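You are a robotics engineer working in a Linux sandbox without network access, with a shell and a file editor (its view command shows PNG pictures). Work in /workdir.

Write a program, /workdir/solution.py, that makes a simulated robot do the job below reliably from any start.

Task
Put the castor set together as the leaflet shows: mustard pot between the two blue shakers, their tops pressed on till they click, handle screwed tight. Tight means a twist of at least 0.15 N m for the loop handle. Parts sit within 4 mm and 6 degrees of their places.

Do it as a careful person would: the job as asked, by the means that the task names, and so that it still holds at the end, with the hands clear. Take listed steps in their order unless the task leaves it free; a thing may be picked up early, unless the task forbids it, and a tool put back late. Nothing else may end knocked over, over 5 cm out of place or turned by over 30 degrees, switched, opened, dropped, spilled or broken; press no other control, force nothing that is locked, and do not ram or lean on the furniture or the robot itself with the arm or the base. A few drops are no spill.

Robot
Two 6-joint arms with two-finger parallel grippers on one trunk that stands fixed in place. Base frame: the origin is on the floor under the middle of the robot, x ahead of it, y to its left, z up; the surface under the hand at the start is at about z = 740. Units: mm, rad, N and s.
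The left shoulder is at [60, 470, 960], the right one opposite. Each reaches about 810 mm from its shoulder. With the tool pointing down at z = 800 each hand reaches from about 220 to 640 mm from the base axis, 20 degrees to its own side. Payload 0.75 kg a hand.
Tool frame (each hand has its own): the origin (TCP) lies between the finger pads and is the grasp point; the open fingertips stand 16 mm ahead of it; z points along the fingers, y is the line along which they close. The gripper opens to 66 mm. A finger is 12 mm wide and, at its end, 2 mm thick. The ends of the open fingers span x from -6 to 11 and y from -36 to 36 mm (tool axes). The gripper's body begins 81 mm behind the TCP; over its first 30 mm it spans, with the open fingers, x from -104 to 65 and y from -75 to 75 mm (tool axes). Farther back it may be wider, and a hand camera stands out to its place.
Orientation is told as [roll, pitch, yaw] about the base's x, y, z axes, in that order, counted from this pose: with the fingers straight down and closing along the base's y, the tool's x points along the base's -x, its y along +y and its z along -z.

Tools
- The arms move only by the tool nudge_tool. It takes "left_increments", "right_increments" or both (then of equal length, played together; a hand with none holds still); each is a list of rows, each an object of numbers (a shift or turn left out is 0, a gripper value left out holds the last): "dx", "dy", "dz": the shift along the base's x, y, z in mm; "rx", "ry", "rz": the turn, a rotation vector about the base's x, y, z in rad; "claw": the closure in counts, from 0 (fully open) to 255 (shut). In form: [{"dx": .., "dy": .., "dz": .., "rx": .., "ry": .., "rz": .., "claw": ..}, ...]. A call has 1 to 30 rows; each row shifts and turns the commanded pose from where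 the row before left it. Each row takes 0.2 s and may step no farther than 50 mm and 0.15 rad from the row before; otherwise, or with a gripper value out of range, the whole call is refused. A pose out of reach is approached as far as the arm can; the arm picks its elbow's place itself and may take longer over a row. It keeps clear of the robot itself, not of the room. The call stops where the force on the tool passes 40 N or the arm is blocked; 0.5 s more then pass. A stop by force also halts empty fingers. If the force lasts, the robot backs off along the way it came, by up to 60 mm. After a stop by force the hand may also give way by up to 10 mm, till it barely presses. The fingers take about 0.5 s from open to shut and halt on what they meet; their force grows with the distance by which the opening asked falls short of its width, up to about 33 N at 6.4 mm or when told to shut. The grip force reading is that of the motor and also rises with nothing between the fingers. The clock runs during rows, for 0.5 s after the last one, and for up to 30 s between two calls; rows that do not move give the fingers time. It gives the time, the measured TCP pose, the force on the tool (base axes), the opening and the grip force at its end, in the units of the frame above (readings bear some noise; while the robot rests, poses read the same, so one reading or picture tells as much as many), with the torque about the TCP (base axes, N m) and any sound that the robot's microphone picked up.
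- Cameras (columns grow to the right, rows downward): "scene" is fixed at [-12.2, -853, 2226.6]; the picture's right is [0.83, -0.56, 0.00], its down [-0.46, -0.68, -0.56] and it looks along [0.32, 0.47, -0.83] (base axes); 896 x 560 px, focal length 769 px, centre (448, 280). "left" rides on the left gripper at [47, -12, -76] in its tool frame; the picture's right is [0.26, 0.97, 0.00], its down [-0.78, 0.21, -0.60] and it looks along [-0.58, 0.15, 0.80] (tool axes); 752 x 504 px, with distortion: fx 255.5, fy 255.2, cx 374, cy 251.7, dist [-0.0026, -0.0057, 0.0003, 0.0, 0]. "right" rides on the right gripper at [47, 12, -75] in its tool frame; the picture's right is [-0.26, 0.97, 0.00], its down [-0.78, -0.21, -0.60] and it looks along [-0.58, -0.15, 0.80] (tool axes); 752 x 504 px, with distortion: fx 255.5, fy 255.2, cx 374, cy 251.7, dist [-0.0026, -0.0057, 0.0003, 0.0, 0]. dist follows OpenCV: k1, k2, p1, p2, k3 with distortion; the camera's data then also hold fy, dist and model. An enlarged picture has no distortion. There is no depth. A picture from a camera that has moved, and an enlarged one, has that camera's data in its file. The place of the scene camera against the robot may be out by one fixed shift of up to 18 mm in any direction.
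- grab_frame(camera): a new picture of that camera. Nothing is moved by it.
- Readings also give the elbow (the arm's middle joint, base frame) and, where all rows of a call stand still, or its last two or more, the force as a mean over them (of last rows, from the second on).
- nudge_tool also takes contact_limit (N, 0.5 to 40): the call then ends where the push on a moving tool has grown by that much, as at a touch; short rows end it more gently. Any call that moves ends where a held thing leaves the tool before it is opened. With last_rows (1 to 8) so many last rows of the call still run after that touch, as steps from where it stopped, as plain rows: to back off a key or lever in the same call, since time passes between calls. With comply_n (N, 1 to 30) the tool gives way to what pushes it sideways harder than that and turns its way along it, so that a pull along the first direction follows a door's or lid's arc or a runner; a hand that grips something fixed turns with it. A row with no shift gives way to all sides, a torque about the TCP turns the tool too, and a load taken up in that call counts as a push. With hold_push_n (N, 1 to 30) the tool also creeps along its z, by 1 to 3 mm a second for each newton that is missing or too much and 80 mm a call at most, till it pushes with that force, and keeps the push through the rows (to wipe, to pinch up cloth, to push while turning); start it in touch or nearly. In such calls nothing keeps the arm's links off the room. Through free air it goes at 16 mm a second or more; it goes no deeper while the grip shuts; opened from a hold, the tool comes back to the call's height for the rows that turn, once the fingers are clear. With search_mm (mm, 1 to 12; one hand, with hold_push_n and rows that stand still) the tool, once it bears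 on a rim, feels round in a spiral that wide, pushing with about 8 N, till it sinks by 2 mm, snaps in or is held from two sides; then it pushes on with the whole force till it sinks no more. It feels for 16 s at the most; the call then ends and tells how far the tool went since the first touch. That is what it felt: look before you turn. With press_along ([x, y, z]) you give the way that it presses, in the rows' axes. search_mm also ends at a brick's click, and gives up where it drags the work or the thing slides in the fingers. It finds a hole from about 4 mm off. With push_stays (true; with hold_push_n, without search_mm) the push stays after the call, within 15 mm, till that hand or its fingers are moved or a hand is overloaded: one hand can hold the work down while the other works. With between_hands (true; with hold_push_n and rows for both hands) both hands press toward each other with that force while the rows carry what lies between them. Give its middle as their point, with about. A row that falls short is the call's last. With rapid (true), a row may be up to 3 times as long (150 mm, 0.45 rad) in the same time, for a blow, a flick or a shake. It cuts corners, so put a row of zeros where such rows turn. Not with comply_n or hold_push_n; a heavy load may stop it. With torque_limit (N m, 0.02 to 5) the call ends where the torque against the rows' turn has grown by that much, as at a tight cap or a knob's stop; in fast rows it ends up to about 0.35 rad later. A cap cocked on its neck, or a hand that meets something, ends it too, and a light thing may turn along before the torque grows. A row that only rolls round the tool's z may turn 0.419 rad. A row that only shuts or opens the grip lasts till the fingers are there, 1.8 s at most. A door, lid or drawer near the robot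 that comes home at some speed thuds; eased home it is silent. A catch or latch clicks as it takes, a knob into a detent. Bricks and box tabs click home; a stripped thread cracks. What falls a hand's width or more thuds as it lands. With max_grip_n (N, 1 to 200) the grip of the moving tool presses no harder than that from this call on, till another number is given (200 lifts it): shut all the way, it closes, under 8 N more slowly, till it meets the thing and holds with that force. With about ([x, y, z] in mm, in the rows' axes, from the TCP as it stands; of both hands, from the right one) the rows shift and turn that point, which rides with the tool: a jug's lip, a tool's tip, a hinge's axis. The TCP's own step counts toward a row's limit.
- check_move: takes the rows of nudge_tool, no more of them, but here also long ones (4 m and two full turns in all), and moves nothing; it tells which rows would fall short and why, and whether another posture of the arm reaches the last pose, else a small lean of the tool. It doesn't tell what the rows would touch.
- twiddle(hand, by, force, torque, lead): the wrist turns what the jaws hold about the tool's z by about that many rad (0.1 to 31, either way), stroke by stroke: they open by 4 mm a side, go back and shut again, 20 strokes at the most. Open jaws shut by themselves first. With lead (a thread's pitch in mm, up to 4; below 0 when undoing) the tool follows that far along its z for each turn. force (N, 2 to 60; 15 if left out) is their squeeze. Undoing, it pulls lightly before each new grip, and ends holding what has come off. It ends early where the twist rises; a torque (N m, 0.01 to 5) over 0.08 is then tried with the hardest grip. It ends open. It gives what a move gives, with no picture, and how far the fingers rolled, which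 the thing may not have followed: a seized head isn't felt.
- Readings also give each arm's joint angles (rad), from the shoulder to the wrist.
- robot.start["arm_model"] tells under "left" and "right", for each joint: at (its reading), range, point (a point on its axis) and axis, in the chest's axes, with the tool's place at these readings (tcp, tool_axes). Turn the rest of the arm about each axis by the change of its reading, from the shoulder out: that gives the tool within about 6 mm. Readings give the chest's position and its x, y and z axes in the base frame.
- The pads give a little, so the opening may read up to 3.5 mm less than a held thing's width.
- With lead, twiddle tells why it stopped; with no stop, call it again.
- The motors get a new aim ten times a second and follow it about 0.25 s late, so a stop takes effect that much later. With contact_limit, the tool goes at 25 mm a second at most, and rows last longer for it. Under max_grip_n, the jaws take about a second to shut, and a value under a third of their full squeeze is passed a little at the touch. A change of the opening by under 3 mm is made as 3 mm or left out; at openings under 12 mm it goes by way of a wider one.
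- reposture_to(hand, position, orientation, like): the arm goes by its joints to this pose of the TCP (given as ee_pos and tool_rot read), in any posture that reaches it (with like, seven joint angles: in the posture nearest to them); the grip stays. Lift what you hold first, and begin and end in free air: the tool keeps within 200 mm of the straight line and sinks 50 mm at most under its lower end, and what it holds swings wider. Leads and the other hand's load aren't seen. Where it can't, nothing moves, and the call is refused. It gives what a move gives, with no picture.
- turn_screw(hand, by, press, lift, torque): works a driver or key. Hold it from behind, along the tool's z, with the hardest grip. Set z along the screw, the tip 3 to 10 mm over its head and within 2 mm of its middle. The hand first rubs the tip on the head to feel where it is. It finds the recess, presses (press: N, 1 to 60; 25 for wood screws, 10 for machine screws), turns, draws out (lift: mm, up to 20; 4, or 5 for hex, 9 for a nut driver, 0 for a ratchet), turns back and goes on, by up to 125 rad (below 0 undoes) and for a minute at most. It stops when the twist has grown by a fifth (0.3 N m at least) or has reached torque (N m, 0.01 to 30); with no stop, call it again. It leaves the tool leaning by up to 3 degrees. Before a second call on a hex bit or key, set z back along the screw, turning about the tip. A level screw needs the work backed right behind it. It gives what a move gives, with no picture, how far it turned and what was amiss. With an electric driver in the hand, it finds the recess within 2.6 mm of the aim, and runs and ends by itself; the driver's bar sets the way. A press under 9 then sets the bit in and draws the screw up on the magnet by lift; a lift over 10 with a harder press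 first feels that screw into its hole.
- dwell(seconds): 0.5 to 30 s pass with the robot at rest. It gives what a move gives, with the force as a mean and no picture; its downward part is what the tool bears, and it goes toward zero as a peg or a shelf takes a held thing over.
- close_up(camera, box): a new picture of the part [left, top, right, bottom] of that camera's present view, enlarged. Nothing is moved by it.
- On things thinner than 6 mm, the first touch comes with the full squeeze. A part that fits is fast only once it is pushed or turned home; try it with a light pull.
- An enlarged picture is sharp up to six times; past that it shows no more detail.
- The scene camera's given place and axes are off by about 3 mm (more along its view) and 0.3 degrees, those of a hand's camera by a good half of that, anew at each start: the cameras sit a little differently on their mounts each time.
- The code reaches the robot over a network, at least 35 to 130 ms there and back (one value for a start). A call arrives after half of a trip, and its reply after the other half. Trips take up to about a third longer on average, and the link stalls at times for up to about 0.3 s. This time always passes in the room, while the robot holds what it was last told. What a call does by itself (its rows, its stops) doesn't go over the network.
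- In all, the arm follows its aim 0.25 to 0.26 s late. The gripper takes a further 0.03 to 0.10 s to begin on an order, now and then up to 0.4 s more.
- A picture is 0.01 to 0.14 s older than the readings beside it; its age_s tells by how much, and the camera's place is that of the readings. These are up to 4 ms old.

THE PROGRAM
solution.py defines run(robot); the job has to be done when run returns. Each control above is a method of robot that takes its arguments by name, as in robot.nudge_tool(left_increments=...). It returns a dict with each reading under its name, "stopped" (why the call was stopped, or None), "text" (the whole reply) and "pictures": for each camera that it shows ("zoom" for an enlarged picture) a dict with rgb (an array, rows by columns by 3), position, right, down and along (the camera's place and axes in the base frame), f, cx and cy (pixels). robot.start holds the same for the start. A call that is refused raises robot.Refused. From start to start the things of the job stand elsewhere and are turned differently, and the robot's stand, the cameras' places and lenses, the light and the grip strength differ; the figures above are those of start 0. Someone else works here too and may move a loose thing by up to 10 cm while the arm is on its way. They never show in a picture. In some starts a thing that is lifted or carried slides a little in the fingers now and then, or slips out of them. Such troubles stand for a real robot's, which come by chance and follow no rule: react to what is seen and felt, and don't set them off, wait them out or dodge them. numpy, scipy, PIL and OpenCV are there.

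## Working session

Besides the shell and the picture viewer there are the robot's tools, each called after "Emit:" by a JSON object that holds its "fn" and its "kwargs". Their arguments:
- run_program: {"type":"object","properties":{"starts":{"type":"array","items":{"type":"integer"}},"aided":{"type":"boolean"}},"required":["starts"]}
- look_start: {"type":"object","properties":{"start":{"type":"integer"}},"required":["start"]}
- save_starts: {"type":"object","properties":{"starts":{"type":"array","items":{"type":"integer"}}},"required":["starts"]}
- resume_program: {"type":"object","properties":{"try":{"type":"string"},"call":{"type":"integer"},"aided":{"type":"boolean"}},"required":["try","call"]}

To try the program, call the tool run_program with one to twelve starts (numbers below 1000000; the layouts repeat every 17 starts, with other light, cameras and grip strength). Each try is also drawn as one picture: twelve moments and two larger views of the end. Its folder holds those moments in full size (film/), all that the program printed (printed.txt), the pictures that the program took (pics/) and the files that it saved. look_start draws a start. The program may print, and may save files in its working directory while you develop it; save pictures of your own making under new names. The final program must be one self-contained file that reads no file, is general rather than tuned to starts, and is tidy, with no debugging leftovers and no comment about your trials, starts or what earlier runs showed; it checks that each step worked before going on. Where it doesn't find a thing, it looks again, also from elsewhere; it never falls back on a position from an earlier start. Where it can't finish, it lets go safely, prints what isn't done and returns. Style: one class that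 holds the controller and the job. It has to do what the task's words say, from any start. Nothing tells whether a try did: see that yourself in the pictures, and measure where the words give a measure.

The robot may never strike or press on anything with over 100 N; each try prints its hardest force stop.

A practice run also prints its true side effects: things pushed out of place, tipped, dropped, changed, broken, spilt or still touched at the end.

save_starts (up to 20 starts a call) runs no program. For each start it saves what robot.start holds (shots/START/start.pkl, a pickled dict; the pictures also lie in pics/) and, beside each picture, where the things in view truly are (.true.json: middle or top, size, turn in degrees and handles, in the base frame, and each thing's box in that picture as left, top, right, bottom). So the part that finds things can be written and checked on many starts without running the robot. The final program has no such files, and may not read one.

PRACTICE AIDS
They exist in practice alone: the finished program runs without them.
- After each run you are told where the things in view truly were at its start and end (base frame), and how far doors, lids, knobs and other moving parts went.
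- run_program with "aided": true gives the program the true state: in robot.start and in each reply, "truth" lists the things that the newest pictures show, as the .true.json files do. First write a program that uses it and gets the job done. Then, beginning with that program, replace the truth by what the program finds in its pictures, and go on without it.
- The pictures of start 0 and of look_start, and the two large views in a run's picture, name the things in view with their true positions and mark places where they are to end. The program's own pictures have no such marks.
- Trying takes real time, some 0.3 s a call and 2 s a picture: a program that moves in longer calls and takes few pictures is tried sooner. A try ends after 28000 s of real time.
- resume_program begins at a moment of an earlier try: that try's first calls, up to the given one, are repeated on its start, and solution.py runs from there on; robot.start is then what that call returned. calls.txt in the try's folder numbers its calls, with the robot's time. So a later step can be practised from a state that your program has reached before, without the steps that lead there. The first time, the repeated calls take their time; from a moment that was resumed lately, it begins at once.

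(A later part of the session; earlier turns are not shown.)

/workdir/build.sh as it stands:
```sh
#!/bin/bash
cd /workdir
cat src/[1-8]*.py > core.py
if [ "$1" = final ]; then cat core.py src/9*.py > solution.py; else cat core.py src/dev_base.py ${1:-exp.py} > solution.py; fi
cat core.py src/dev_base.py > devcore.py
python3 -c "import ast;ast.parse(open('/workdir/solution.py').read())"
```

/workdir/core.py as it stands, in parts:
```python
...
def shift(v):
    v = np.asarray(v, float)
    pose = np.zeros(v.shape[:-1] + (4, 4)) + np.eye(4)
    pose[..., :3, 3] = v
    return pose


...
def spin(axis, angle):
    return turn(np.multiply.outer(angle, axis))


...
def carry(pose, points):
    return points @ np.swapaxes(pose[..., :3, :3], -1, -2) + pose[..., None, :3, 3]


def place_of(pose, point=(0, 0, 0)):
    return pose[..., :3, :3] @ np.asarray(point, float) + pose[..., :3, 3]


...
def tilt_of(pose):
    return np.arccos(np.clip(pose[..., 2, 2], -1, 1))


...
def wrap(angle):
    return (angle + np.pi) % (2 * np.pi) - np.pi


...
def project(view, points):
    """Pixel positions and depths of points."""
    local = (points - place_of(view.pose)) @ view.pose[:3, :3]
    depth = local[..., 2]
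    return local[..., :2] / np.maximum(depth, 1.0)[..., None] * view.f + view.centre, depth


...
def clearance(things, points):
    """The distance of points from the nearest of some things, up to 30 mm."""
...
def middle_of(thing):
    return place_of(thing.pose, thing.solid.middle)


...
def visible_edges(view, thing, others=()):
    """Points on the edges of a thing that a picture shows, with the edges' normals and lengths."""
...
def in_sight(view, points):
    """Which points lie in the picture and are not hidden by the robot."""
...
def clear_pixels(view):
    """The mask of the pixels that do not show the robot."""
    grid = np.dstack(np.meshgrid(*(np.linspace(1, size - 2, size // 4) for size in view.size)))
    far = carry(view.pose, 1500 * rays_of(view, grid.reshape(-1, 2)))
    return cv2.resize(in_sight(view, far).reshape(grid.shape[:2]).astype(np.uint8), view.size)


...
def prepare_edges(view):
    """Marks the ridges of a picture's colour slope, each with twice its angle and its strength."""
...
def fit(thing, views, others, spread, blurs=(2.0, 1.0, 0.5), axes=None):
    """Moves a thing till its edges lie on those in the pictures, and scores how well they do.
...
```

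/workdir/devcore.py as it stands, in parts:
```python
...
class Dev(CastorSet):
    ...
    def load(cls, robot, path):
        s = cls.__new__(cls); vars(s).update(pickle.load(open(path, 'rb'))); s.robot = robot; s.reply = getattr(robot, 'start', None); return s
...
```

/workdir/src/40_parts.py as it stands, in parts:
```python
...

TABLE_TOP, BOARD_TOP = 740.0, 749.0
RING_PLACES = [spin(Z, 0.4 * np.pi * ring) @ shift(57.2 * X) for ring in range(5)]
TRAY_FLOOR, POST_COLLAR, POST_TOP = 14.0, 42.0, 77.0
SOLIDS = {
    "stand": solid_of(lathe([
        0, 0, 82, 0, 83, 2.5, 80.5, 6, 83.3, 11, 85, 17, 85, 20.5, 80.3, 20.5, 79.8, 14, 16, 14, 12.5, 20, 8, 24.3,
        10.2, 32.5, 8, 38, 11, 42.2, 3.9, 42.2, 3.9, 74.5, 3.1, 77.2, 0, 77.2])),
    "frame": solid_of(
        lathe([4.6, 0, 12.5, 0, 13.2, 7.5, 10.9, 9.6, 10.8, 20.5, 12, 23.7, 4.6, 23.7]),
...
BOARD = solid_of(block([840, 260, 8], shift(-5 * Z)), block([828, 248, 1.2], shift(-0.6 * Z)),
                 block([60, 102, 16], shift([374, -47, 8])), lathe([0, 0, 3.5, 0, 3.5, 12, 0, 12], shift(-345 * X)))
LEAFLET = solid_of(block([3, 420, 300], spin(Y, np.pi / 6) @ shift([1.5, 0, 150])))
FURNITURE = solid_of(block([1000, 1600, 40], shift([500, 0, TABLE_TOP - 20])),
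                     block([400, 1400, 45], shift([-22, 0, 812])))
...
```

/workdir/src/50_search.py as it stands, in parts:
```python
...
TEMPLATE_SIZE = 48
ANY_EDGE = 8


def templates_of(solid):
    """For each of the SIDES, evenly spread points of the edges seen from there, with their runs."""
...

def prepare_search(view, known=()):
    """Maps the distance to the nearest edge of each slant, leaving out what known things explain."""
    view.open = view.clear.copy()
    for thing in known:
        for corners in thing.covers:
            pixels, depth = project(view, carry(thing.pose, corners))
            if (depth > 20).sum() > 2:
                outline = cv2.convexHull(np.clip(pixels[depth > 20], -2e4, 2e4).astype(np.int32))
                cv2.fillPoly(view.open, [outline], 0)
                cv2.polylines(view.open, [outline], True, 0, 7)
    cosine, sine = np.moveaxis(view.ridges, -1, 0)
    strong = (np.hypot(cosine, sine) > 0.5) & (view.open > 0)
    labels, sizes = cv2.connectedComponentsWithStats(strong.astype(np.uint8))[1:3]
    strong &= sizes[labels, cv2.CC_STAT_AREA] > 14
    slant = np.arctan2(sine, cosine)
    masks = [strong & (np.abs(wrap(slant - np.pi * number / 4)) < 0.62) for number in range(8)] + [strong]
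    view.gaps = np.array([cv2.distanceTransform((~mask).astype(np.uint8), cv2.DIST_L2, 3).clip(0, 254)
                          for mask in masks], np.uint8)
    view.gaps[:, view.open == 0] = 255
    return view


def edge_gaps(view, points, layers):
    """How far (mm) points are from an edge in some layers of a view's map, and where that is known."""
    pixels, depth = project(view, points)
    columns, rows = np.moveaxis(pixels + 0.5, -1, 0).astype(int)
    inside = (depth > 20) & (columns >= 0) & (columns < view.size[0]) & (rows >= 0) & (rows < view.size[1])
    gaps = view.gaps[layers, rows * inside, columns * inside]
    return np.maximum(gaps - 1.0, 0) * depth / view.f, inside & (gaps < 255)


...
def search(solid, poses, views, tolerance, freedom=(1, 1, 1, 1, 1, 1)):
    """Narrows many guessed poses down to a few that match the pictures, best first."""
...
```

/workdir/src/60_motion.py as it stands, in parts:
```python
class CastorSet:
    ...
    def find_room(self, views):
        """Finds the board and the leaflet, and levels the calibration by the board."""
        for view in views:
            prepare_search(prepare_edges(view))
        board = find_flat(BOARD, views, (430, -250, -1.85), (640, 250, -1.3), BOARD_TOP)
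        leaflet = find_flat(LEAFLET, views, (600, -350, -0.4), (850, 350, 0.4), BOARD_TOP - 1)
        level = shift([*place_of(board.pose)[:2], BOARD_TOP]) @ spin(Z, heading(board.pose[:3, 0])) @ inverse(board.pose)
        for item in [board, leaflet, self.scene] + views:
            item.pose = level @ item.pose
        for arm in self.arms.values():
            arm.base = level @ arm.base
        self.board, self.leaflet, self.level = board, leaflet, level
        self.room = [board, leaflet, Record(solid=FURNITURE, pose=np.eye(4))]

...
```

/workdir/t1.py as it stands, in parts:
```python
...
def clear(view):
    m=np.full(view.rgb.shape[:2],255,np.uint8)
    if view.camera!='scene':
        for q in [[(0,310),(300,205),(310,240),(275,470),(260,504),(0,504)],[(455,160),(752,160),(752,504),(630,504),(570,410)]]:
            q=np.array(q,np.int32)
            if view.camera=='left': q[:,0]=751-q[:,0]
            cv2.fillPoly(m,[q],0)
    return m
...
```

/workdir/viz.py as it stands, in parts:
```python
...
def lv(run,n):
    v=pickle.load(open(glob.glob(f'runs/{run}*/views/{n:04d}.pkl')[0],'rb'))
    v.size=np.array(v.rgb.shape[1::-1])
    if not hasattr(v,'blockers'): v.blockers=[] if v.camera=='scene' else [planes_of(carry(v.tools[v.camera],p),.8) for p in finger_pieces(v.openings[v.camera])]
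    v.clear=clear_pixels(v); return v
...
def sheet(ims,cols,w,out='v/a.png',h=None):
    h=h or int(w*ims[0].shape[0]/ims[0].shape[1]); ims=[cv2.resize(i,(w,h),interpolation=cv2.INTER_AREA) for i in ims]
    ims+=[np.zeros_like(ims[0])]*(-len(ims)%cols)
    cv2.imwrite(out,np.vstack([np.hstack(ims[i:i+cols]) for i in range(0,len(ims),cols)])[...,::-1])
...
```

```bash
cd /workdir; cat exp.py; ls; ls runs/009_start0 | head -20; cat tab.py; python3 - <<'E'
import pickle
t=pickle.load(open('runs/009_start0/truth.pkl','rb'))
for x in t: print(x)
E
```

```text
def run(robot):
    d=Dev(robot); pickle.dump(robot.start['truth'],open('truth.pkl','wb'))
    views=d.calibrate(); d.find_room(views)
    print(d.agreeing,place_of(d.board.pose),round(d.board.score,2),place_of(d.leaflet.pose),round(d.leaflet.score,2),np.degrees(rotvec_of(d.level)),place_of(d.level,[500,0,750]))
    spots=carry(d.board.pose,np.array([(x,y,10) for x in range(-520,521,40) for y in range(-240,241,40)]))
    W=d.look_around(spots,3.5,d.tiles('scene',spots,.5))
    for a in d.arms.values(): d.park(a)
    d.cal=[v.n for v in views]; d.sur=[v.n for v in W]; print(len(W)); d.save('sur'); pickle.dump(d.truth,open('truth2.pkl','wb'))
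__pycache__
an1.py
an2.py
an3.py
an4.py
an5.py
build.sh
core.py
devcore.py
devlib.py
exp.py
kin.py
mont.py
o1.txt
o2.txt
pics
runs
sfm.py
shots
solution.py
src
start0
t1.py
t2.py
t3.py
t4.py
t5.py
t6.py
t7.py
t_cal.py
tab.py
v
viz.py
calls.log
calls.txt
film
film.png
pics
printed.txt
solution.py
state_sur.pkl
truth.pkl
truth2.pkl
views
import json,pickle,numpy as np
for s in range(17):
    d=pickle.load(open(f'shots/{s}/start.pkl','rb'))
    p=d['pictures']['scene']
    print('== start',s,'cam',p['position'],p['along'],p['f'],p['rgb'].shape,'L',d['left_ee_pos'],'R',d['right_ee_pos'])
    seen={}
    for c in('scene','left','right'):
        for t in json.load(open(f'shots/{s}/pics/000_{c}.true.json'))['things']:
            seen[(t['name'],tuple(t['centre']))]=t
    for k,t in sorted(seen.items()):
        print('   %-20s'%t['name'],[int(v) for v in t['centre']],[int(v) for v in t['size']],'yaw',t['yaw'],'tilt',t['tilt'],t['foot_top_z'],{a:b for a,b in t.items() if a not in('name','centre','size','yaw','tilt','foot_top_z','box')} or '')
{'name': 'castor stand', 'centre': [468.0, 8.0, 787.0], 'size': [170.0, 170.0, 77.0], 'yaw': 86.0, 'tilt': 0, 'foot_top_z': [749.0, 826.0]}
{'name': 'ring frame', 'centre': [455.0, 204.0, 761.0], 'size': [154.0, 151.0, 24.0], 'yaw': 89.0, 'tilt': 0, 'foot_top_z': [749.0, 773.0]}
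{'name': 'red cruet', 'centre': [726.0, -341.0, 759.0], 'size': [39.0, 39.0, 93.0], 'yaw': 98.0, 'tilt': 90, 'foot_top_z': [736.0, 782.0]}
{'name': 'glass stopper', 'centre': [576.0, -382.0, 769.0], 'size': [19.0, 19.0, 40.0], 'yaw': -137.0, 'tilt': 0, 'foot_top_z': [749.0, 789.0]}
{'name': 'red cruet', 'centre': [405.0, -216.0, 795.0], 'size': [39.0, 39.0, 93.0], 'yaw': -109.0, 'tilt': 0, 'foot_top_z': [749.0, 842.0]}
{'name': 'glass stopper', 'centre': [649.0, -194.0, 769.0], 'size': [19.0, 19.0, 40.0], 'yaw': -71.0, 'tilt': 0, 'foot_top_z': [749.0, 789.0]}
{'name': 'blue shaker', 'centre': [521.0, -128.0, 786.0], 'size': [39.0, 39.0, 74.0], 'yaw': -85.0, 'tilt': 0, 'foot_top_z': [749.0, 823.0]}
{'name': 'blue shaker', 'centre': [507.0, -181.0, 786.0], 'size': [39.0, 39.0, 74.0], 'yaw': -174.0, 'tilt': 0, 'foot_top_z': [749.0, 823.0]}
{'name': 'yellow mustard pot', 'centre': [610.0, -270.0, 778.0], 'size': [39.0, 39.0, 58.0], 'yaw': -85.0, 'tilt': 0, 'foot_top_z': [749.0, 807.0]}
{'name': 'mustard lid', 'centre': [667.0, -140.0, 760.0], 'size': [38.0, 38.0, 32.0], 'yaw': -32.0, 'tilt': 28, 'foot_top_z': [733.0, 786.0]}
{'name': 'shaker top', 'centre': [452.0, -134.0, 760.0], 'size': [30.0, 29.0, 23.0], 'yaw': -85.0, 'tilt': 0, 'foot_top_z': [749.0, 772.0]}
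{'name': 'shaker top', 'centre': [458.0, -204.0, 760.0], 'size': [30.0, 29.0, 23.0], 'yaw': -85.0, 'tilt': 0, 'foot_top_z': [749.0, 772.0]}
{'name': 'loop handle', 'centre': [456.0, 384.0, 757.0], 'size': [46.0, 22.0, 113.0], 'yaw': -50.0, 'tilt': 94, 'foot_top_z': [741.0, 773.0]}
{'name': 'purple felt board', 'centre': [508.0, 17.0, 752.0], 'size': [840.0, 260.0, 25.0], 'yaw': -85.0, 'tilt': 0, 'foot_top_z': [740.0, 765.0]}
```

View /workdir/start0/pics/000_scene.png

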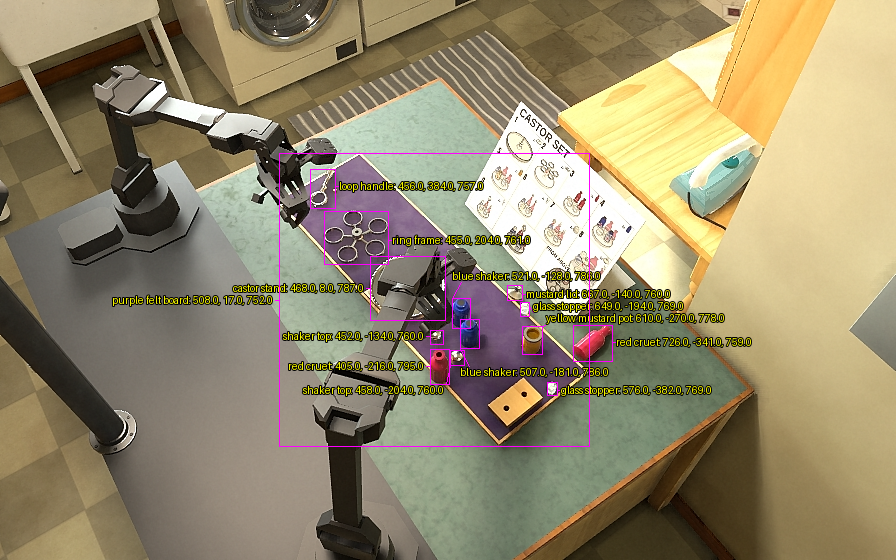

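```bash
cd /workdir; cat > tab2.py <<'E'
import pickle,glob,numpy as np
short={'castor stand':'stand','ring frame':'frame','red cruet':'cruet','glass stopper':'stopper','blue shaker':'shaker','yellow mustard pot':'pot','mustard lid':'lid','shaker top':'top','loop handle':'handle'}
def rundir(s): return f'runs/{"009" if s<9 else "010"}_start{s}'
def truth(s):
    import json
    seen={}
    for f in ('truth.pkl','truth2.pkl'):
        T=pickle.load(open(rundir(s)+'/'+f,'rb'))
        if f=='truth.pkl': A=T
        else: B=T
    return A,B
if __name__=='__main__':
  for s in range(17):
    A,B=truth(s); T=A if len(A)>=len(B) else B
    print(s,len(A),len(B),' '.join('%s(%d,%d%s)'%(short.get(t['name'],'BOARD')[:5],*t['centre'][:2],'' if t['tilt']<3 else ' z%d t%d'%(t['centre'][2],t['tilt'])) for t in sorted(T,key=lambda t:t['name'])))
E
python3 tab2.py; cat > t8.py <<'E'
from viz import *
import sys
from tab2 import rundir
s=int(sys.argv[1]); d=pickle.load(open(rundir(s)+'/state_sur.pkl','rb'))
V=[lv(rundir(s)[5:]+'/../'+rundir(s)[5:],n) if 0 else None for n in d['sur']]
ims=[]
for n in d['sur']:
    v=pickle.load(open(f'{rundir(s)}/views/{n:04d}.pkl','rb')); im=v.rgb.copy(); cv2.putText(im,f'{n} {v.camera}',(10,40),0,1.4,(255,255,0),3); ims.append(im)
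print(len(ims),{i.shape for i in ims}); sheet(ims,7,280)
E
python3 t8.py 6
```

```text
0 14 13 shake(521,-128) shake(507,-181) stand(468,8) stopp(576,-382) stopp(649,-194) handl(456,384 z757 t94) lid(667,-140 z760 t28) BOARD(508,17) cruet(726,-341 z759 t90) cruet(405,-216) frame(455,204) top(452,-134) top(458,-204) pot(610,-270)
1 14 13 shake(527,-87) shake(529,-157) stand(484,53) stopp(487,-441 z749 t89) stopp(668,-169) handl(521,383 z757 t94) lid(402,-101) BOARD(523,58) cruet(608,-155) cruet(638,117) frame(512,257) top(457,-89) top(459,-159) pot(613,-250)
2 14 13 shake(531,-178) shake(533,-248) stand(469,-32) stopp(647,-142) stopp(669,-219) handl(517,312) lid(466,-354) BOARD(527,-33) cruet(588,-397) cruet(663,-284) frame(481,180) top(461,-180) top(463,-250) pot(610,-326)
3 14 13 shake(568,-189) shake(567,-259) stand(451,-59) stopp(598,-429 z758 t89) stopp(645,-287) handl(571,301) lid(625,-102) BOARD(569,-44) cruet(658,-192) cruet(634,-30) frame(565,156) top(498,-188) top(484,-278) pot(645,-348)
4 14 13 shake(564,-169) shake(583,-224) stand(459,-33) stopp(465,-207) stopp(664,-395) handl(522,318 z757 t94) lid(655,-222) BOARD(561,-10) cruet(689,-92) cruet(787,-305 z760 t90) frame(590,185) top(506,-161) top(513,-231) pot(666,-296)
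5 14 13 shake(501,-131) shake(498,-201) stand(499,14) stopp(637,-258) stopp(616,-195) handl(536,340 z757 t94) lid(474,-420 z760 t26) BOARD(509,13) cruet(556,-166) cruet(674,-341 z760 t90) frame(514,213) top(431,-128) top(428,-197) pot(568,-285)
6 14 13 shake(515,-32) shake(507,-108) stand(492,107) stopp(544,-263 z758 t89) stopp(632,-145) handl(494,503 z756 t95) lid(438,-188) BOARD(502,107) cruet(592,-40) cruet(677,31 z783 t50) frame(417,309) top(436,-40) top(437,-110) pot(570,-196)
7 14 13 shake(534,-95) shake(534,-165) stand(467,93) stopp(595,-379) stopp(479,-211) handl(548,412 z757 t94) lid(407,-72) BOARD(534,50) cruet(598,-315) cruet(663,-163) frame(601,291) top(464,-95) top(464,-165) pot(608,-245)
8 14 13 shake(535,-156) shake(537,-226) stand(403,-22) stopp(481,-284) stopp(591,-397) handl(536,403 z755 t96) lid(549,-16) BOARD(532,-11) cruet(655,168) cruet(650,1) frame(486,217) top(465,-158) top(467,-228) pot(600,-289)
9 14 13 shake(565,2) shake(553,-87) stand(535,141) stopp(556,-189) stopp(575,-268) handl(531,486) lid(413,-88 z760 t41) BOARD(545,141) cruet(671,79) cruet(651,-23) frame(531,341) top(481,-6) top(484,-76) pot(632,-150)
10 14 13 shake(532,-99) shake(527,-188) stand(513,27) stopp(575,-384) stopp(537,-306) handl(501,411 z756 t93) lid(469,-297) BOARD(523,27) cruet(711,-143 z777 t64) cruet(629,-351) frame(503,268) top(456,-119) top(457,-189) pot(604,-266)
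11 14 13 shake(543,-93) shake(545,-163) stand(413,50) stopp(608,-367) stopp(649,-167) handl(543,378 z757 t94) lid(689,-240 z760 t31) BOARD(541,52) cruet(718,161 z782 t54) cruet(589,29) frame(533,251) top(473,-94) top(485,-173) pot(609,-262)
12 14 13 shake(541,-96) shake(540,-166) stand(534,49) stopp(428,-154) stopp(555,-301) handl(536,440 z757 t94) lid(405,-398) BOARD(544,49) cruet(355,82 z760 t90) cruet(715,-121 z781 t55) frame(514,274) top(471,-95) top(470,-165) pot(629,-232)
13 14 13 shake(526,-167) shake(531,-237) stand(506,-23) stopp(499,-299) stopp(527,-438) handl(489,403 z753 t87) lid(635,-405) BOARD(516,-23) cruet(690,127 z778 t61) cruet(629,-157) frame(511,224) top(463,-162) top(461,-242) pot(597,-329)
14 14 13 shake(532,-70) shake(527,-140) stand(531,75) stopp(564,-307) stopp(529,-385 z749 t89) handl(576,449 z757 t94) lid(625,-317) BOARD(541,75) cruet(538,-205) cruet(651,-151) frame(557,273) top(473,-53) top(458,-135) pot(597,-224)
15 14 13 shake(548,-305) shake(547,-375) stand(516,-177) stopp(644,-306) stopp(474,-659 z749 t89) handl(565,266 z755 t96) lid(404,-323 z760 t28) BOARD(551,-160) cruet(449,-432) cruet(672,-163) frame(512,56) top(478,-303) top(477,-373) pot(631,-461)
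16 14 13 shake(502,-200) shake(502,-281) stand(546,-65) stopp(621,-203) stopp(552,-430) handl(455,313 z757 t95) lid(602,-419) BOARD(487,-66) cruet(492,-350) cruet(622,-266) frame(468,133) top(409,-206) top(432,-286) pot(582,-355)
38 {(560, 896, 3), (503, 752, 3)}
```

View /workdir/v/a.png

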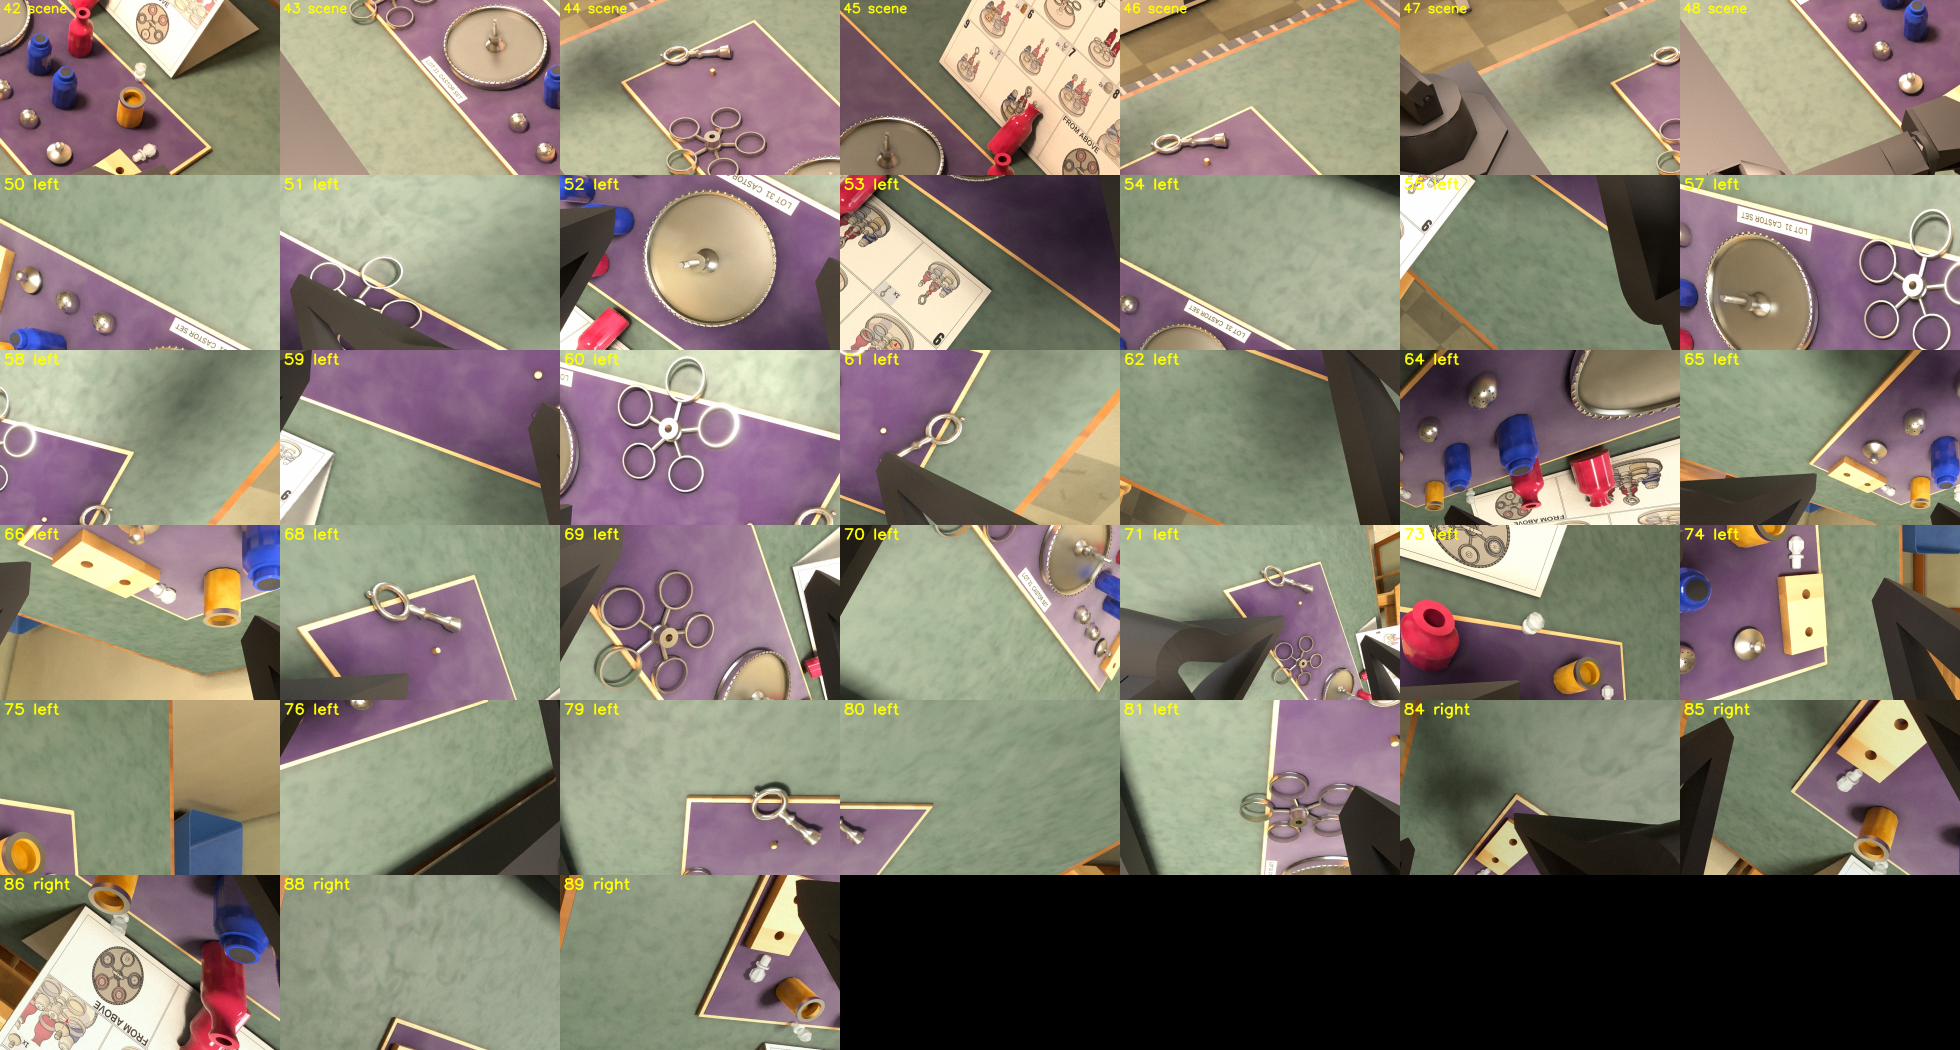

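```bash
cd /workdir; cat > t8.py <<'E'
from viz import *
from tab2 import rundir,truth
ims=[]
for s in range(17):
    d=pickle.load(open(rundir(s)+'/state_sur.pkl','rb'))
    A,B=truth(s); print(s,[t['name'] for t in A if 'board' in t['name']],end=' ')
    c=np.array([t['centre'] for t in A if 'pot' in t['name']][0])+[-50,70,0]
    best=None
    for n in d['sur']:
        v=pickle.load(open(f'{rundir(s)}/views/{n:04d}.pkl','rb')); p,dep=project(v,c); e=np.abs(p/v.size-.5).max()+(0 if (v.camera=='scene')==(s%2==0) else 1)
        if dep>0 and (best is None or e<best[0]): best=(e,v)
    im=best[1].rgb.copy(); cv2.putText(im,f'{s} {best[1].camera}',(10,40),0,1.4,(255,255,0),3); ims.append(im)
sheet(ims,5,380)
E
python3 t8.py
```

```text
0 ['purple felt board'] 1 ['purple felt board'] 2 ['purple felt board'] 3 ['purple felt board'] 4 ['purple felt board'] 5 ['purple felt board'] 6 ['purple felt board'] 7 ['purple felt board'] 8 ['purple felt board'] 9 ['purple felt board'] 10 ['purple felt board'] 11 ['purple felt board'] 12 ['purple felt board'] 13 ['purple felt board'] 14 ['purple felt board'] 15 ['purple felt board'] 16 ['purple felt board'] 
```

View /workdir/v/a.png

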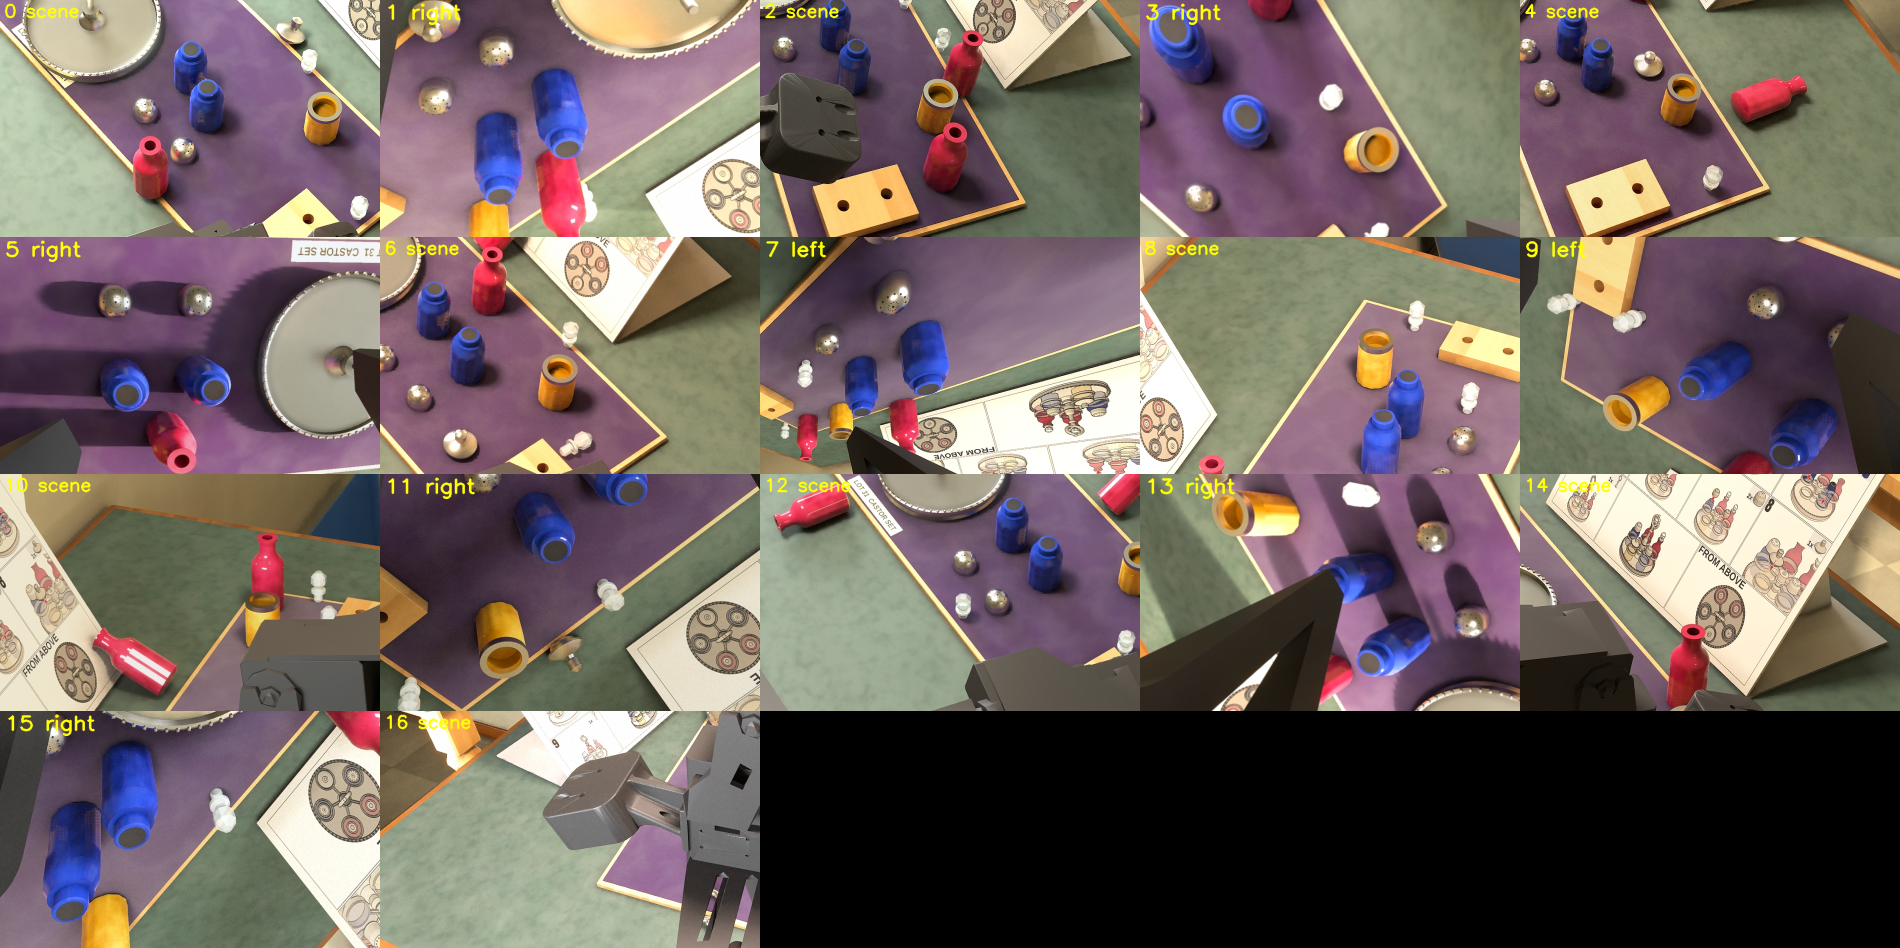

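```bash
cd /workdir; python3 - <<'E'
import re
s=open('src/50_search.py').read()
a=s.index('def prepare_search'); b=s.index('def edge_gaps')
s=s[:a]+'''def tinted(view, kind):
    """The mask of the pixels that have the colour of a kind of bottle."""
    hue, saturation, _ = cv2.split(cv2.cvtColor(cv2.blur(view.rgb, (3, 3)), cv2.COLOR_RGB2HSV))
    own_hue, least_saturation = TINTS[kind]
    mask = (np.abs((hue.astype(int) - own_hue + 90) % 180 - 90) < 10) & (saturation > least_saturation)
    return cv2.morphologyEx(mask.astype(np.uint8), cv2.MORPH_OPEN, np.ones((3, 3)))


def unexplained(view, known):
    """The mask of the pixels that show neither the robot, nor the leaflet, nor edges of known things."""
    mask = view.clear.copy()
    for thing in known:
        if thing.solid is LEAFLET:
            pixels, depth = project(view, carry(thing.pose, thing.solid.edges[:, 0]))
            if (depth > 20).any():
                cv2.fillPoly(mask, [cv2.convexHull(pixels[depth > 20].astype(np.int32))], 0)
        if thing.solid is not FURNITURE:
            edges = visible_edges(view, thing)
            ends = project(view, edges.points[:, None] + edges.runs[:, None] * [[-0.5], [0.5]])[0]
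            cv2.polylines(mask, ends.astype(np.int32), False, 0, 6)
    return mask


def prepare_search(view, telling, possible=1):
    """Maps the distance to the nearest possible edge of each slant, where the picture is telling."""
    cosine, sine = np.moveaxis(view.ridges, -1, 0)
    strong = (np.hypot(cosine, sine) > 0.5) & (telling * possible > 0)
    labels, sizes = cv2.connectedComponentsWithStats(strong.astype(np.uint8))[1:3]
    strong &= sizes[labels, cv2.CC_STAT_AREA] > 14
    slant = np.arctan2(sine, cosine)
    masks = [strong & (np.abs(wrap(slant - np.pi * number / 4)) < 0.62) for number in range(8)] + [strong]
    view.gaps = np.array([cv2.distanceTransform((~mask).astype(np.uint8), cv2.DIST_L2, 3).clip(0, 254)
                          for mask in masks], np.uint8)
    view.gaps[:, telling == 0] = 255


'''+s[b:]
s=s.replace('ANY_EDGE = 8\n','ANY_EDGE = 8\nTINTS = {"cruet": (176, 130), "shaker": (114, 120), "pot": (20, 140)}  # hue and least saturation\n')
s=s.rstrip()+'''


def lay_down(solid, poses, ground):
    """Lowers poses till the solid rests on the ground, a map of heights 4 mm apart."""
    points = carry(poses, templates_of(solid)[::9, 0, :8].reshape(-1, 3))
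    cells = np.clip(((points[..., :2] - TABLE_CORNER) / 4).round().astype(int), 0, np.array(ground.shape) - 1)
    return shift(np.outer((ground[cells[..., 0], cells[..., 1]] - points[..., 2]).max(1), Z)) @ poses


def ground_of(things):
    points = np.dstack(np.meshgrid(*(corner + np.arange(0, size, 4) for corner, size in zip(TABLE_CORNER, (800, 1600))),
                                   [900.0], indexing="ij"))
    for _ in range(16):
        points[..., 2] -= clearance(things, points)
    return points[..., 2]


def candidates(kind, views, known, spots, ground):
    """Parts of a kind that might be at some spots, fitted to pictures that are prepared for the search."""
    solid, chance = SOLIDS[kind], np.random.default_rng(0)
    large = solid.radius > 75
    if not large:
        gaps, seen = np.array([edge_gaps(view, spots + 8 * Z, ANY_EDGE) for view in views]).swapaxes(0, 1)
        spots = spots[((gaps < (17 if kind in TINTS else 10)) * seen).sum(0) > 0.7 * seen.sum(0) + 0.5]
    if not len(spots):
        return []
    count = len(spots) if large else min(40 * len(spots), 60000)
    tilts = np.choose(chance.choice(4, count, p=[1, 0, 0, 0] if large else [0.15, 0.4, 0.05, 0.4]),
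                      [0, np.pi / 2, np.pi, np.arccos(chance.uniform(-0.6, 1, count))])
    yaws, rolls = chance.uniform(0, 2 * np.pi, (2, count))
    rolls = np.where(np.abs(tilts - np.pi / 2) < 0.3, np.pi / 2, rolls)
    places = spots[np.arange(count) % len(spots)] + chance.uniform(-2, 2, (count, 3))
    guesses = lay_down(solid, shift(places) @ spin(Z, yaws) @ spin(Y, tilts) @ spin(Z, rolls) @ shift(-solid.middle), ground)
    guesses = guesses[clearance(known, place_of(guesses, solid.middle)) > 1]
    tolerance = 8 if large else 5 if solid.radius > 30 else 3.5
    found = []
    for pose in search(solid, guesses, views, tolerance, (1, 1, 0.3, 0.2, 0.2, 1) if large else 1)[:3 if large else 8]:
        thing = Record(kind=kind, solid=solid, pose=pose)
        found.append(fit(thing, showing(views, thing), known, [1.5] * 3 + [1.5 / solid.radius] * 3, (1.2, 0.8, 0.5)))
    return found


def showing(views, thing):
    """Those views that show some of a thing."""
    points = carry(thing.pose, templates_of(thing.solid)[::9, 0, :4].reshape(-1, 3))
    return [view for view in views if in_sight(view, points).mean() > 0.15]
'''
open('src/50_search.py','w').write(s)
p=open('src/40_parts.py').read()
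p=p.replace('TABLE_TOP, BOARD_TOP = 740.0, 749.0\n','TABLE_TOP, BOARD_TOP, TABLE_CORNER = 740.0, 749.0, np.array([160.0, -800.0])\n')
open('src/40_parts.py','w').write(p)
m=open('src/60_motion.py').read()
m=m.replace('prepare_search(prepare_edges(view))','prepare_search(prepare_edges(view), view.clear)')
open('src/60_motion.py','w').write(m)
E
sed -i 's/points = np.dstack(np.meshgrid(\*(corner + np.arange(0, size, 4) for corner, size in zip(TABLE_CORNER, (800, 1600))),/points = np.dstack(np.meshgrid(*(corner + np.arange(0, size, 4) for corner, size in zip(TABLE_CORNER, (800, 1600))),/' src/50_search.py; ./build.sh
cat > det.py <<'E'
from viz import *
from tab2 import rundir,truth,short
import sys
cv2.setNumThreads(1)
def load(s):
    d=Record(**pickle.load(open(rundir(s)+'/state_sur.pkl','rb')))
    d.board.solid=BOARD; d.leaflet.solid=LEAFLET; d.room[2].solid=FURNITURE
    V=[]
    for n in d.sur:
        v=pickle.load(open(f'{rundir(s)}/views/{n:04d}.pkl','rb')); v.clear=clear_pixels(v); V.append(prepare_edges(v))
    return d,V
def true_list(s):
    A,B=truth(s); return [(short[t['name']],np.array(t['centre']),t['tilt']) for t in A if t['name'] in short]
def near(T,t):
    m=middle_of(t); k,c,tl=min(T,key=lambda x:np.linalg.norm(x[1]-m)); return k,np.linalg.norm(c-m),tl
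if __name__=='__main__':
  for s in map(int,sys.argv[1:]):
    t0=time.time(); d,V=load(s); T=true_list(s); known=list(d.room); ground=ground_of(known)
    spots=carry(d.board.pose,np.array([(x,y,0) for x in range(-560,561,5) for y in range(-280,281,5)],float))
    print('== layout',s,round(time.time()-t0))
    for group in (['stand','frame'],['cruet'],['shaker'],['pot'],['handle','lid','stopper','top']):
        for v in V:
            if group[0] in TINTS: prepare_search(v,v.clear,cv2.dilate(tinted(v,group[0]),np.ones((7,7))))
            else: prepare_search(v,unexplained(v,known))
        for kind in group:
            C=sorted(candidates(kind,V,known,spots,ground),key=lambda t:-t.score)
            print(kind,round(time.time()-t0),' | '.join('%.2f e%d t%d %s %.0f t%d'%(t.score,t.evidence,np.degrees(tilt_of(t.pose)),*near(T,t)) for t in C[:6]))
            if len(group)<3:
                for _ in range(2 if kind in('cruet','shaker') else 1):
                    C=[t for t in C if clearance(known,middle_of(t)[None])[0]>5]
                    if C: known.append(C[0])
E
(python3 det.py 0 > o1.txt 2>&1 & python3 det.py 6 > o2.txt 2>&1; wait); cat o1.txt o2.txt
```

```text
== layout 0 23
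stand 58 0.54 e17116 t0 stand 6 t0 | 0.31 e16985 t0 stand 10 t0 | 0.24 e16894 t1 stand 12 t0
frame 97 0.59 e13030 t0 frame 5 t0 | 0.59 e13002 t0 frame 14 t0 | 0.41 e12690 t0 frame 12 t0
cruet 111 0.61 e2082 t0 cruet 7 t0 | 0.47 e1321 t92 cruet 7 t90 | 0.45 e1320 t91 cruet 7 t90 | 0.40 e1991 t0 cruet 7 t0 | 0.40 e2083 t4 cruet 7 t0 | 0.32 e2072 t4 cruet 7 t0
shaker 132 0.50 e4378 t0 shaker 7 t0 | 0.50 e3607 t0 shaker 6 t0 | 0.39 e4327 t4 shaker 9 t0 | 0.38 e2937 t2 shaker 8 t0 | 0.34 e4485 t7 shaker 4 t0 | 0.33 e3272 t3 shaker 6 t0
pot 147 0.55 e2183 t0 pot 8 t0 | 0.55 e2175 t0 pot 8 t0 | 0.49 e2020 t179 pot 8 t0 | 0.48 e1983 t179 pot 8 t0 | 0.44 e2006 t179 pot 8 t0 | 0.42 e2207 t3 pot 9 t0
handle 175 0.38 e3855 t94 handle 7 t94 | 0.31 e3888 t93 handle 6 t94 | 0.29 e3752 t101 handle 7 t94 | 0.28 e3808 t88 handle 7 t94 | 0.25 e3801 t87 handle 10 t94 | 0.25 e3403 t108 handle 9 t94
lid 188 0.41 e1984 t10 handle 42 t94 | 0.39 e2013 t7 handle 41 t94 | 0.38 e2032 t5 handle 40 t94 | 0.38 e2054 t9 handle 40 t94 | 0.37 e2086 t13 handle 39 t94 | 0.36 e2027 t20 handle 42 t94
stopper 200 0.37 e1473 t0 stopper 8 t0 | 0.31 e1082 t0 stopper 7 t0 | 0.20 e1476 t177 stopper 8 t0 | 0.14 e1910 t163 top 9 t0 | 0.12 e1976 t123 top 5 t0 | 0.12 e1942 t139 top 8 t0
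top 207 0.44 e852 t22 handle 35 t94 | 0.43 e852 t19 handle 36 t94 | 0.40 e843 t24 handle 38 t94 | 0.38 e890 t19 handle 37 t94 | 0.37 e728 t27 handle 39 t94 | 0.34 e908 t10 top 7 t0
== layout 6 21
stand 49 0.46 e12980 t0 stand 7 t0 | 0.31 e12938 t0 stand 3 t0 | 0.23 e11713 t0 stand 12 t0
frame 93 0.48 e13239 t0 frame 5 t0 | 0.48 e17054 t0 frame 5 t0 | 0.48 e17068 t0 frame 8 t0
cruet 106 0.57 e1472 t0 cruet 6 t0 | 0.44 e1353 t49 cruet 7 t50 | 0.42 e1483 t3 cruet 8 t0 | 0.36 e1351 t52 cruet 7 t50 | 0.34 e1521 t4 cruet 6 t0 | 0.26 e1142 t52 cruet 12 t50
shaker 123 0.56 e3472 t0 shaker 6 t0 | 0.55 e1723 t0 shaker 6 t0 | 0.45 e3505 t3 shaker 8 t0 | 0.40 e3419 t5 shaker 7 t0 | 0.36 e3476 t6 shaker 4 t0 | 0.35 e3546 t6 shaker 7 t0
pot 139 0.64 e2946 t0 pot 6 t0 | 0.53 e2697 t179 pot 7 t0 | 0.52 e2688 t179 pot 7 t0 | 0.41 e2247 t178 pot 7 t0 | 0.33 e2489 t167 pot 13 t0 | 0.32 e2912 t6 pot 5 t0
handle 164 0.35 e3319 t93 handle 6 t95 | 0.26 e3023 t88 handle 11 t95 | 0.26 e3468 t97 handle 7 t95 | 0.25 e3326 t96 handle 10 t95 | 0.25 e3159 t100 handle 8 t95 | 0.23 e3359 t90 handle 8 t95
lid 177 0.45 e1490 t0 lid 6 t0 | 0.45 e1499 t1 lid 6 t0 | 0.34 e1948 t7 handle 27 t95 | 0.33 e1986 t16 handle 30 t95 | 0.30 e2031 t6 handle 29 t95 | 0.30 e1989 t11 handle 30 t95
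stopper 189 0.38 e1472 t88 stopper 6 t89 | 0.37 e1253 t1 stopper 7 t0 | 0.37 e1264 t0 stopper 6 t0 | 0.37 e1265 t0 stopper 6 t0 | 0.35 e1462 t86 stopper 6 t89 | 0.28 e1458 t82 stopper 6 t89
top 199 0.39 e757 t4 top 7 t0 | 0.38 e807 t5 top 7 t0 | 0.37 e863 t17 handle 27 t95 | 0.37 e710 t25 handle 26 t95 | 0.32 e569 t14 top 7 t0 | 0.32 e764 t22 top 8 t0
```

```bash
cd /workdir; export OMP_NUM_THREADS=1 OPENBLAS_NUM_THREADS=1; nproc; lscpu | grep -E "Model name|MHz|Flags" | cut -c1-300; python3 -m cProfile -o p.prof det.py 0 | cut -c1-40; python3 -c "
import pstats; pstats.Stats('p.prof').sort_stats('tottime').print_stats(22)" | cut -c1-150 | tail -26
```

```text
1
== layout 0 9
stand 27 0.54 e17116 t0 stand 6 t0 | 0.3
frame 45 0.59 e13030 t0 frame 5 t0 | 0.5
cruet 57 0.61 e2082 t0 cruet 7 t0 | 0.47
shaker 72 0.50 e4378 t0 shaker 7 t0 | 0.
pot 85 0.55 e2183 t0 pot 8 t0 | 0.55 e21
handle 104 0.38 e3855 t94 handle 7 t94 |
lid 114 0.41 e1984 t10 handle 42 t94 | 0
stopper 123 0.37 e1473 t0 stopper 8 t0 |
top 130 0.44 e852 t22 handle 35 t94 | 0.

   ncalls  tottime  percall  cumtime  percall filename:lineno(function)
   285776   29.584    0.000   29.584    0.000 {method 'reduce' of 'numpy.ufunc' objects}
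    32999   15.770    0.000   16.171    0.000 /workdir/devcore.py:199(project)
     1600   12.819    0.008   12.819    0.008 /workdir/devcore.py:85(wrap)
    10058   10.628    0.001   35.546    0.004 /workdir/devcore.py:344(distance_to)
      124    8.556    0.069   32.404    0.261 /workdir/devcore.py:659(rate)
    39561    6.994    0.000    7.208    0.000 /workdir/devcore.py:50(carry)
     1844    6.221    0.003    6.221    0.003 {distanceTransform}
    11738    5.671    0.000    5.671    0.000 {built-in method scipy.ndimage._nd_image.geometric_transform}
     5753    5.379    0.001   11.932    0.002 /workdir/devcore.py:494(in_sight)
     5240    4.500    0.001    9.942    0.002 /workdir/devcore.py:650(edge_gaps)
     3233    2.486    0.001   51.668    0.016 /workdir/devcore.py:471(visible_edges)
       62    2.238    0.036   43.561    0.703 /workdir/devcore.py:543(fit)
      200    2.048    0.010   21.909    0.110 /workdir/devcore.py:637(prepare_search)
     7750    1.117    0.000    1.117    0.000 /workdir/devcore.py:81(heading)
     8193    0.822    0.000    0.822    0.000 {built-in method numpy._core._multiarray_umath.c_einsum}
        9    0.785    0.087   16.766    1.863 /workdir/devcore.py:713(lay_down)
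    36285    0.775    0.000    0.775    0.000 {method 'astype' of 'numpy.ndarray' objects}
     5239    0.647    0.000    0.647    0.000 {method 'round' of 'numpy.ndarray' objects}
    66635    0.588    0.000    0.729    0.000 /workdir/devcore.py:54(place_of)
     1908    0.513    0.000    0.896    0.000 /workdir/devcore.py:515(edge_response)

bash: lscpu: command not found
```

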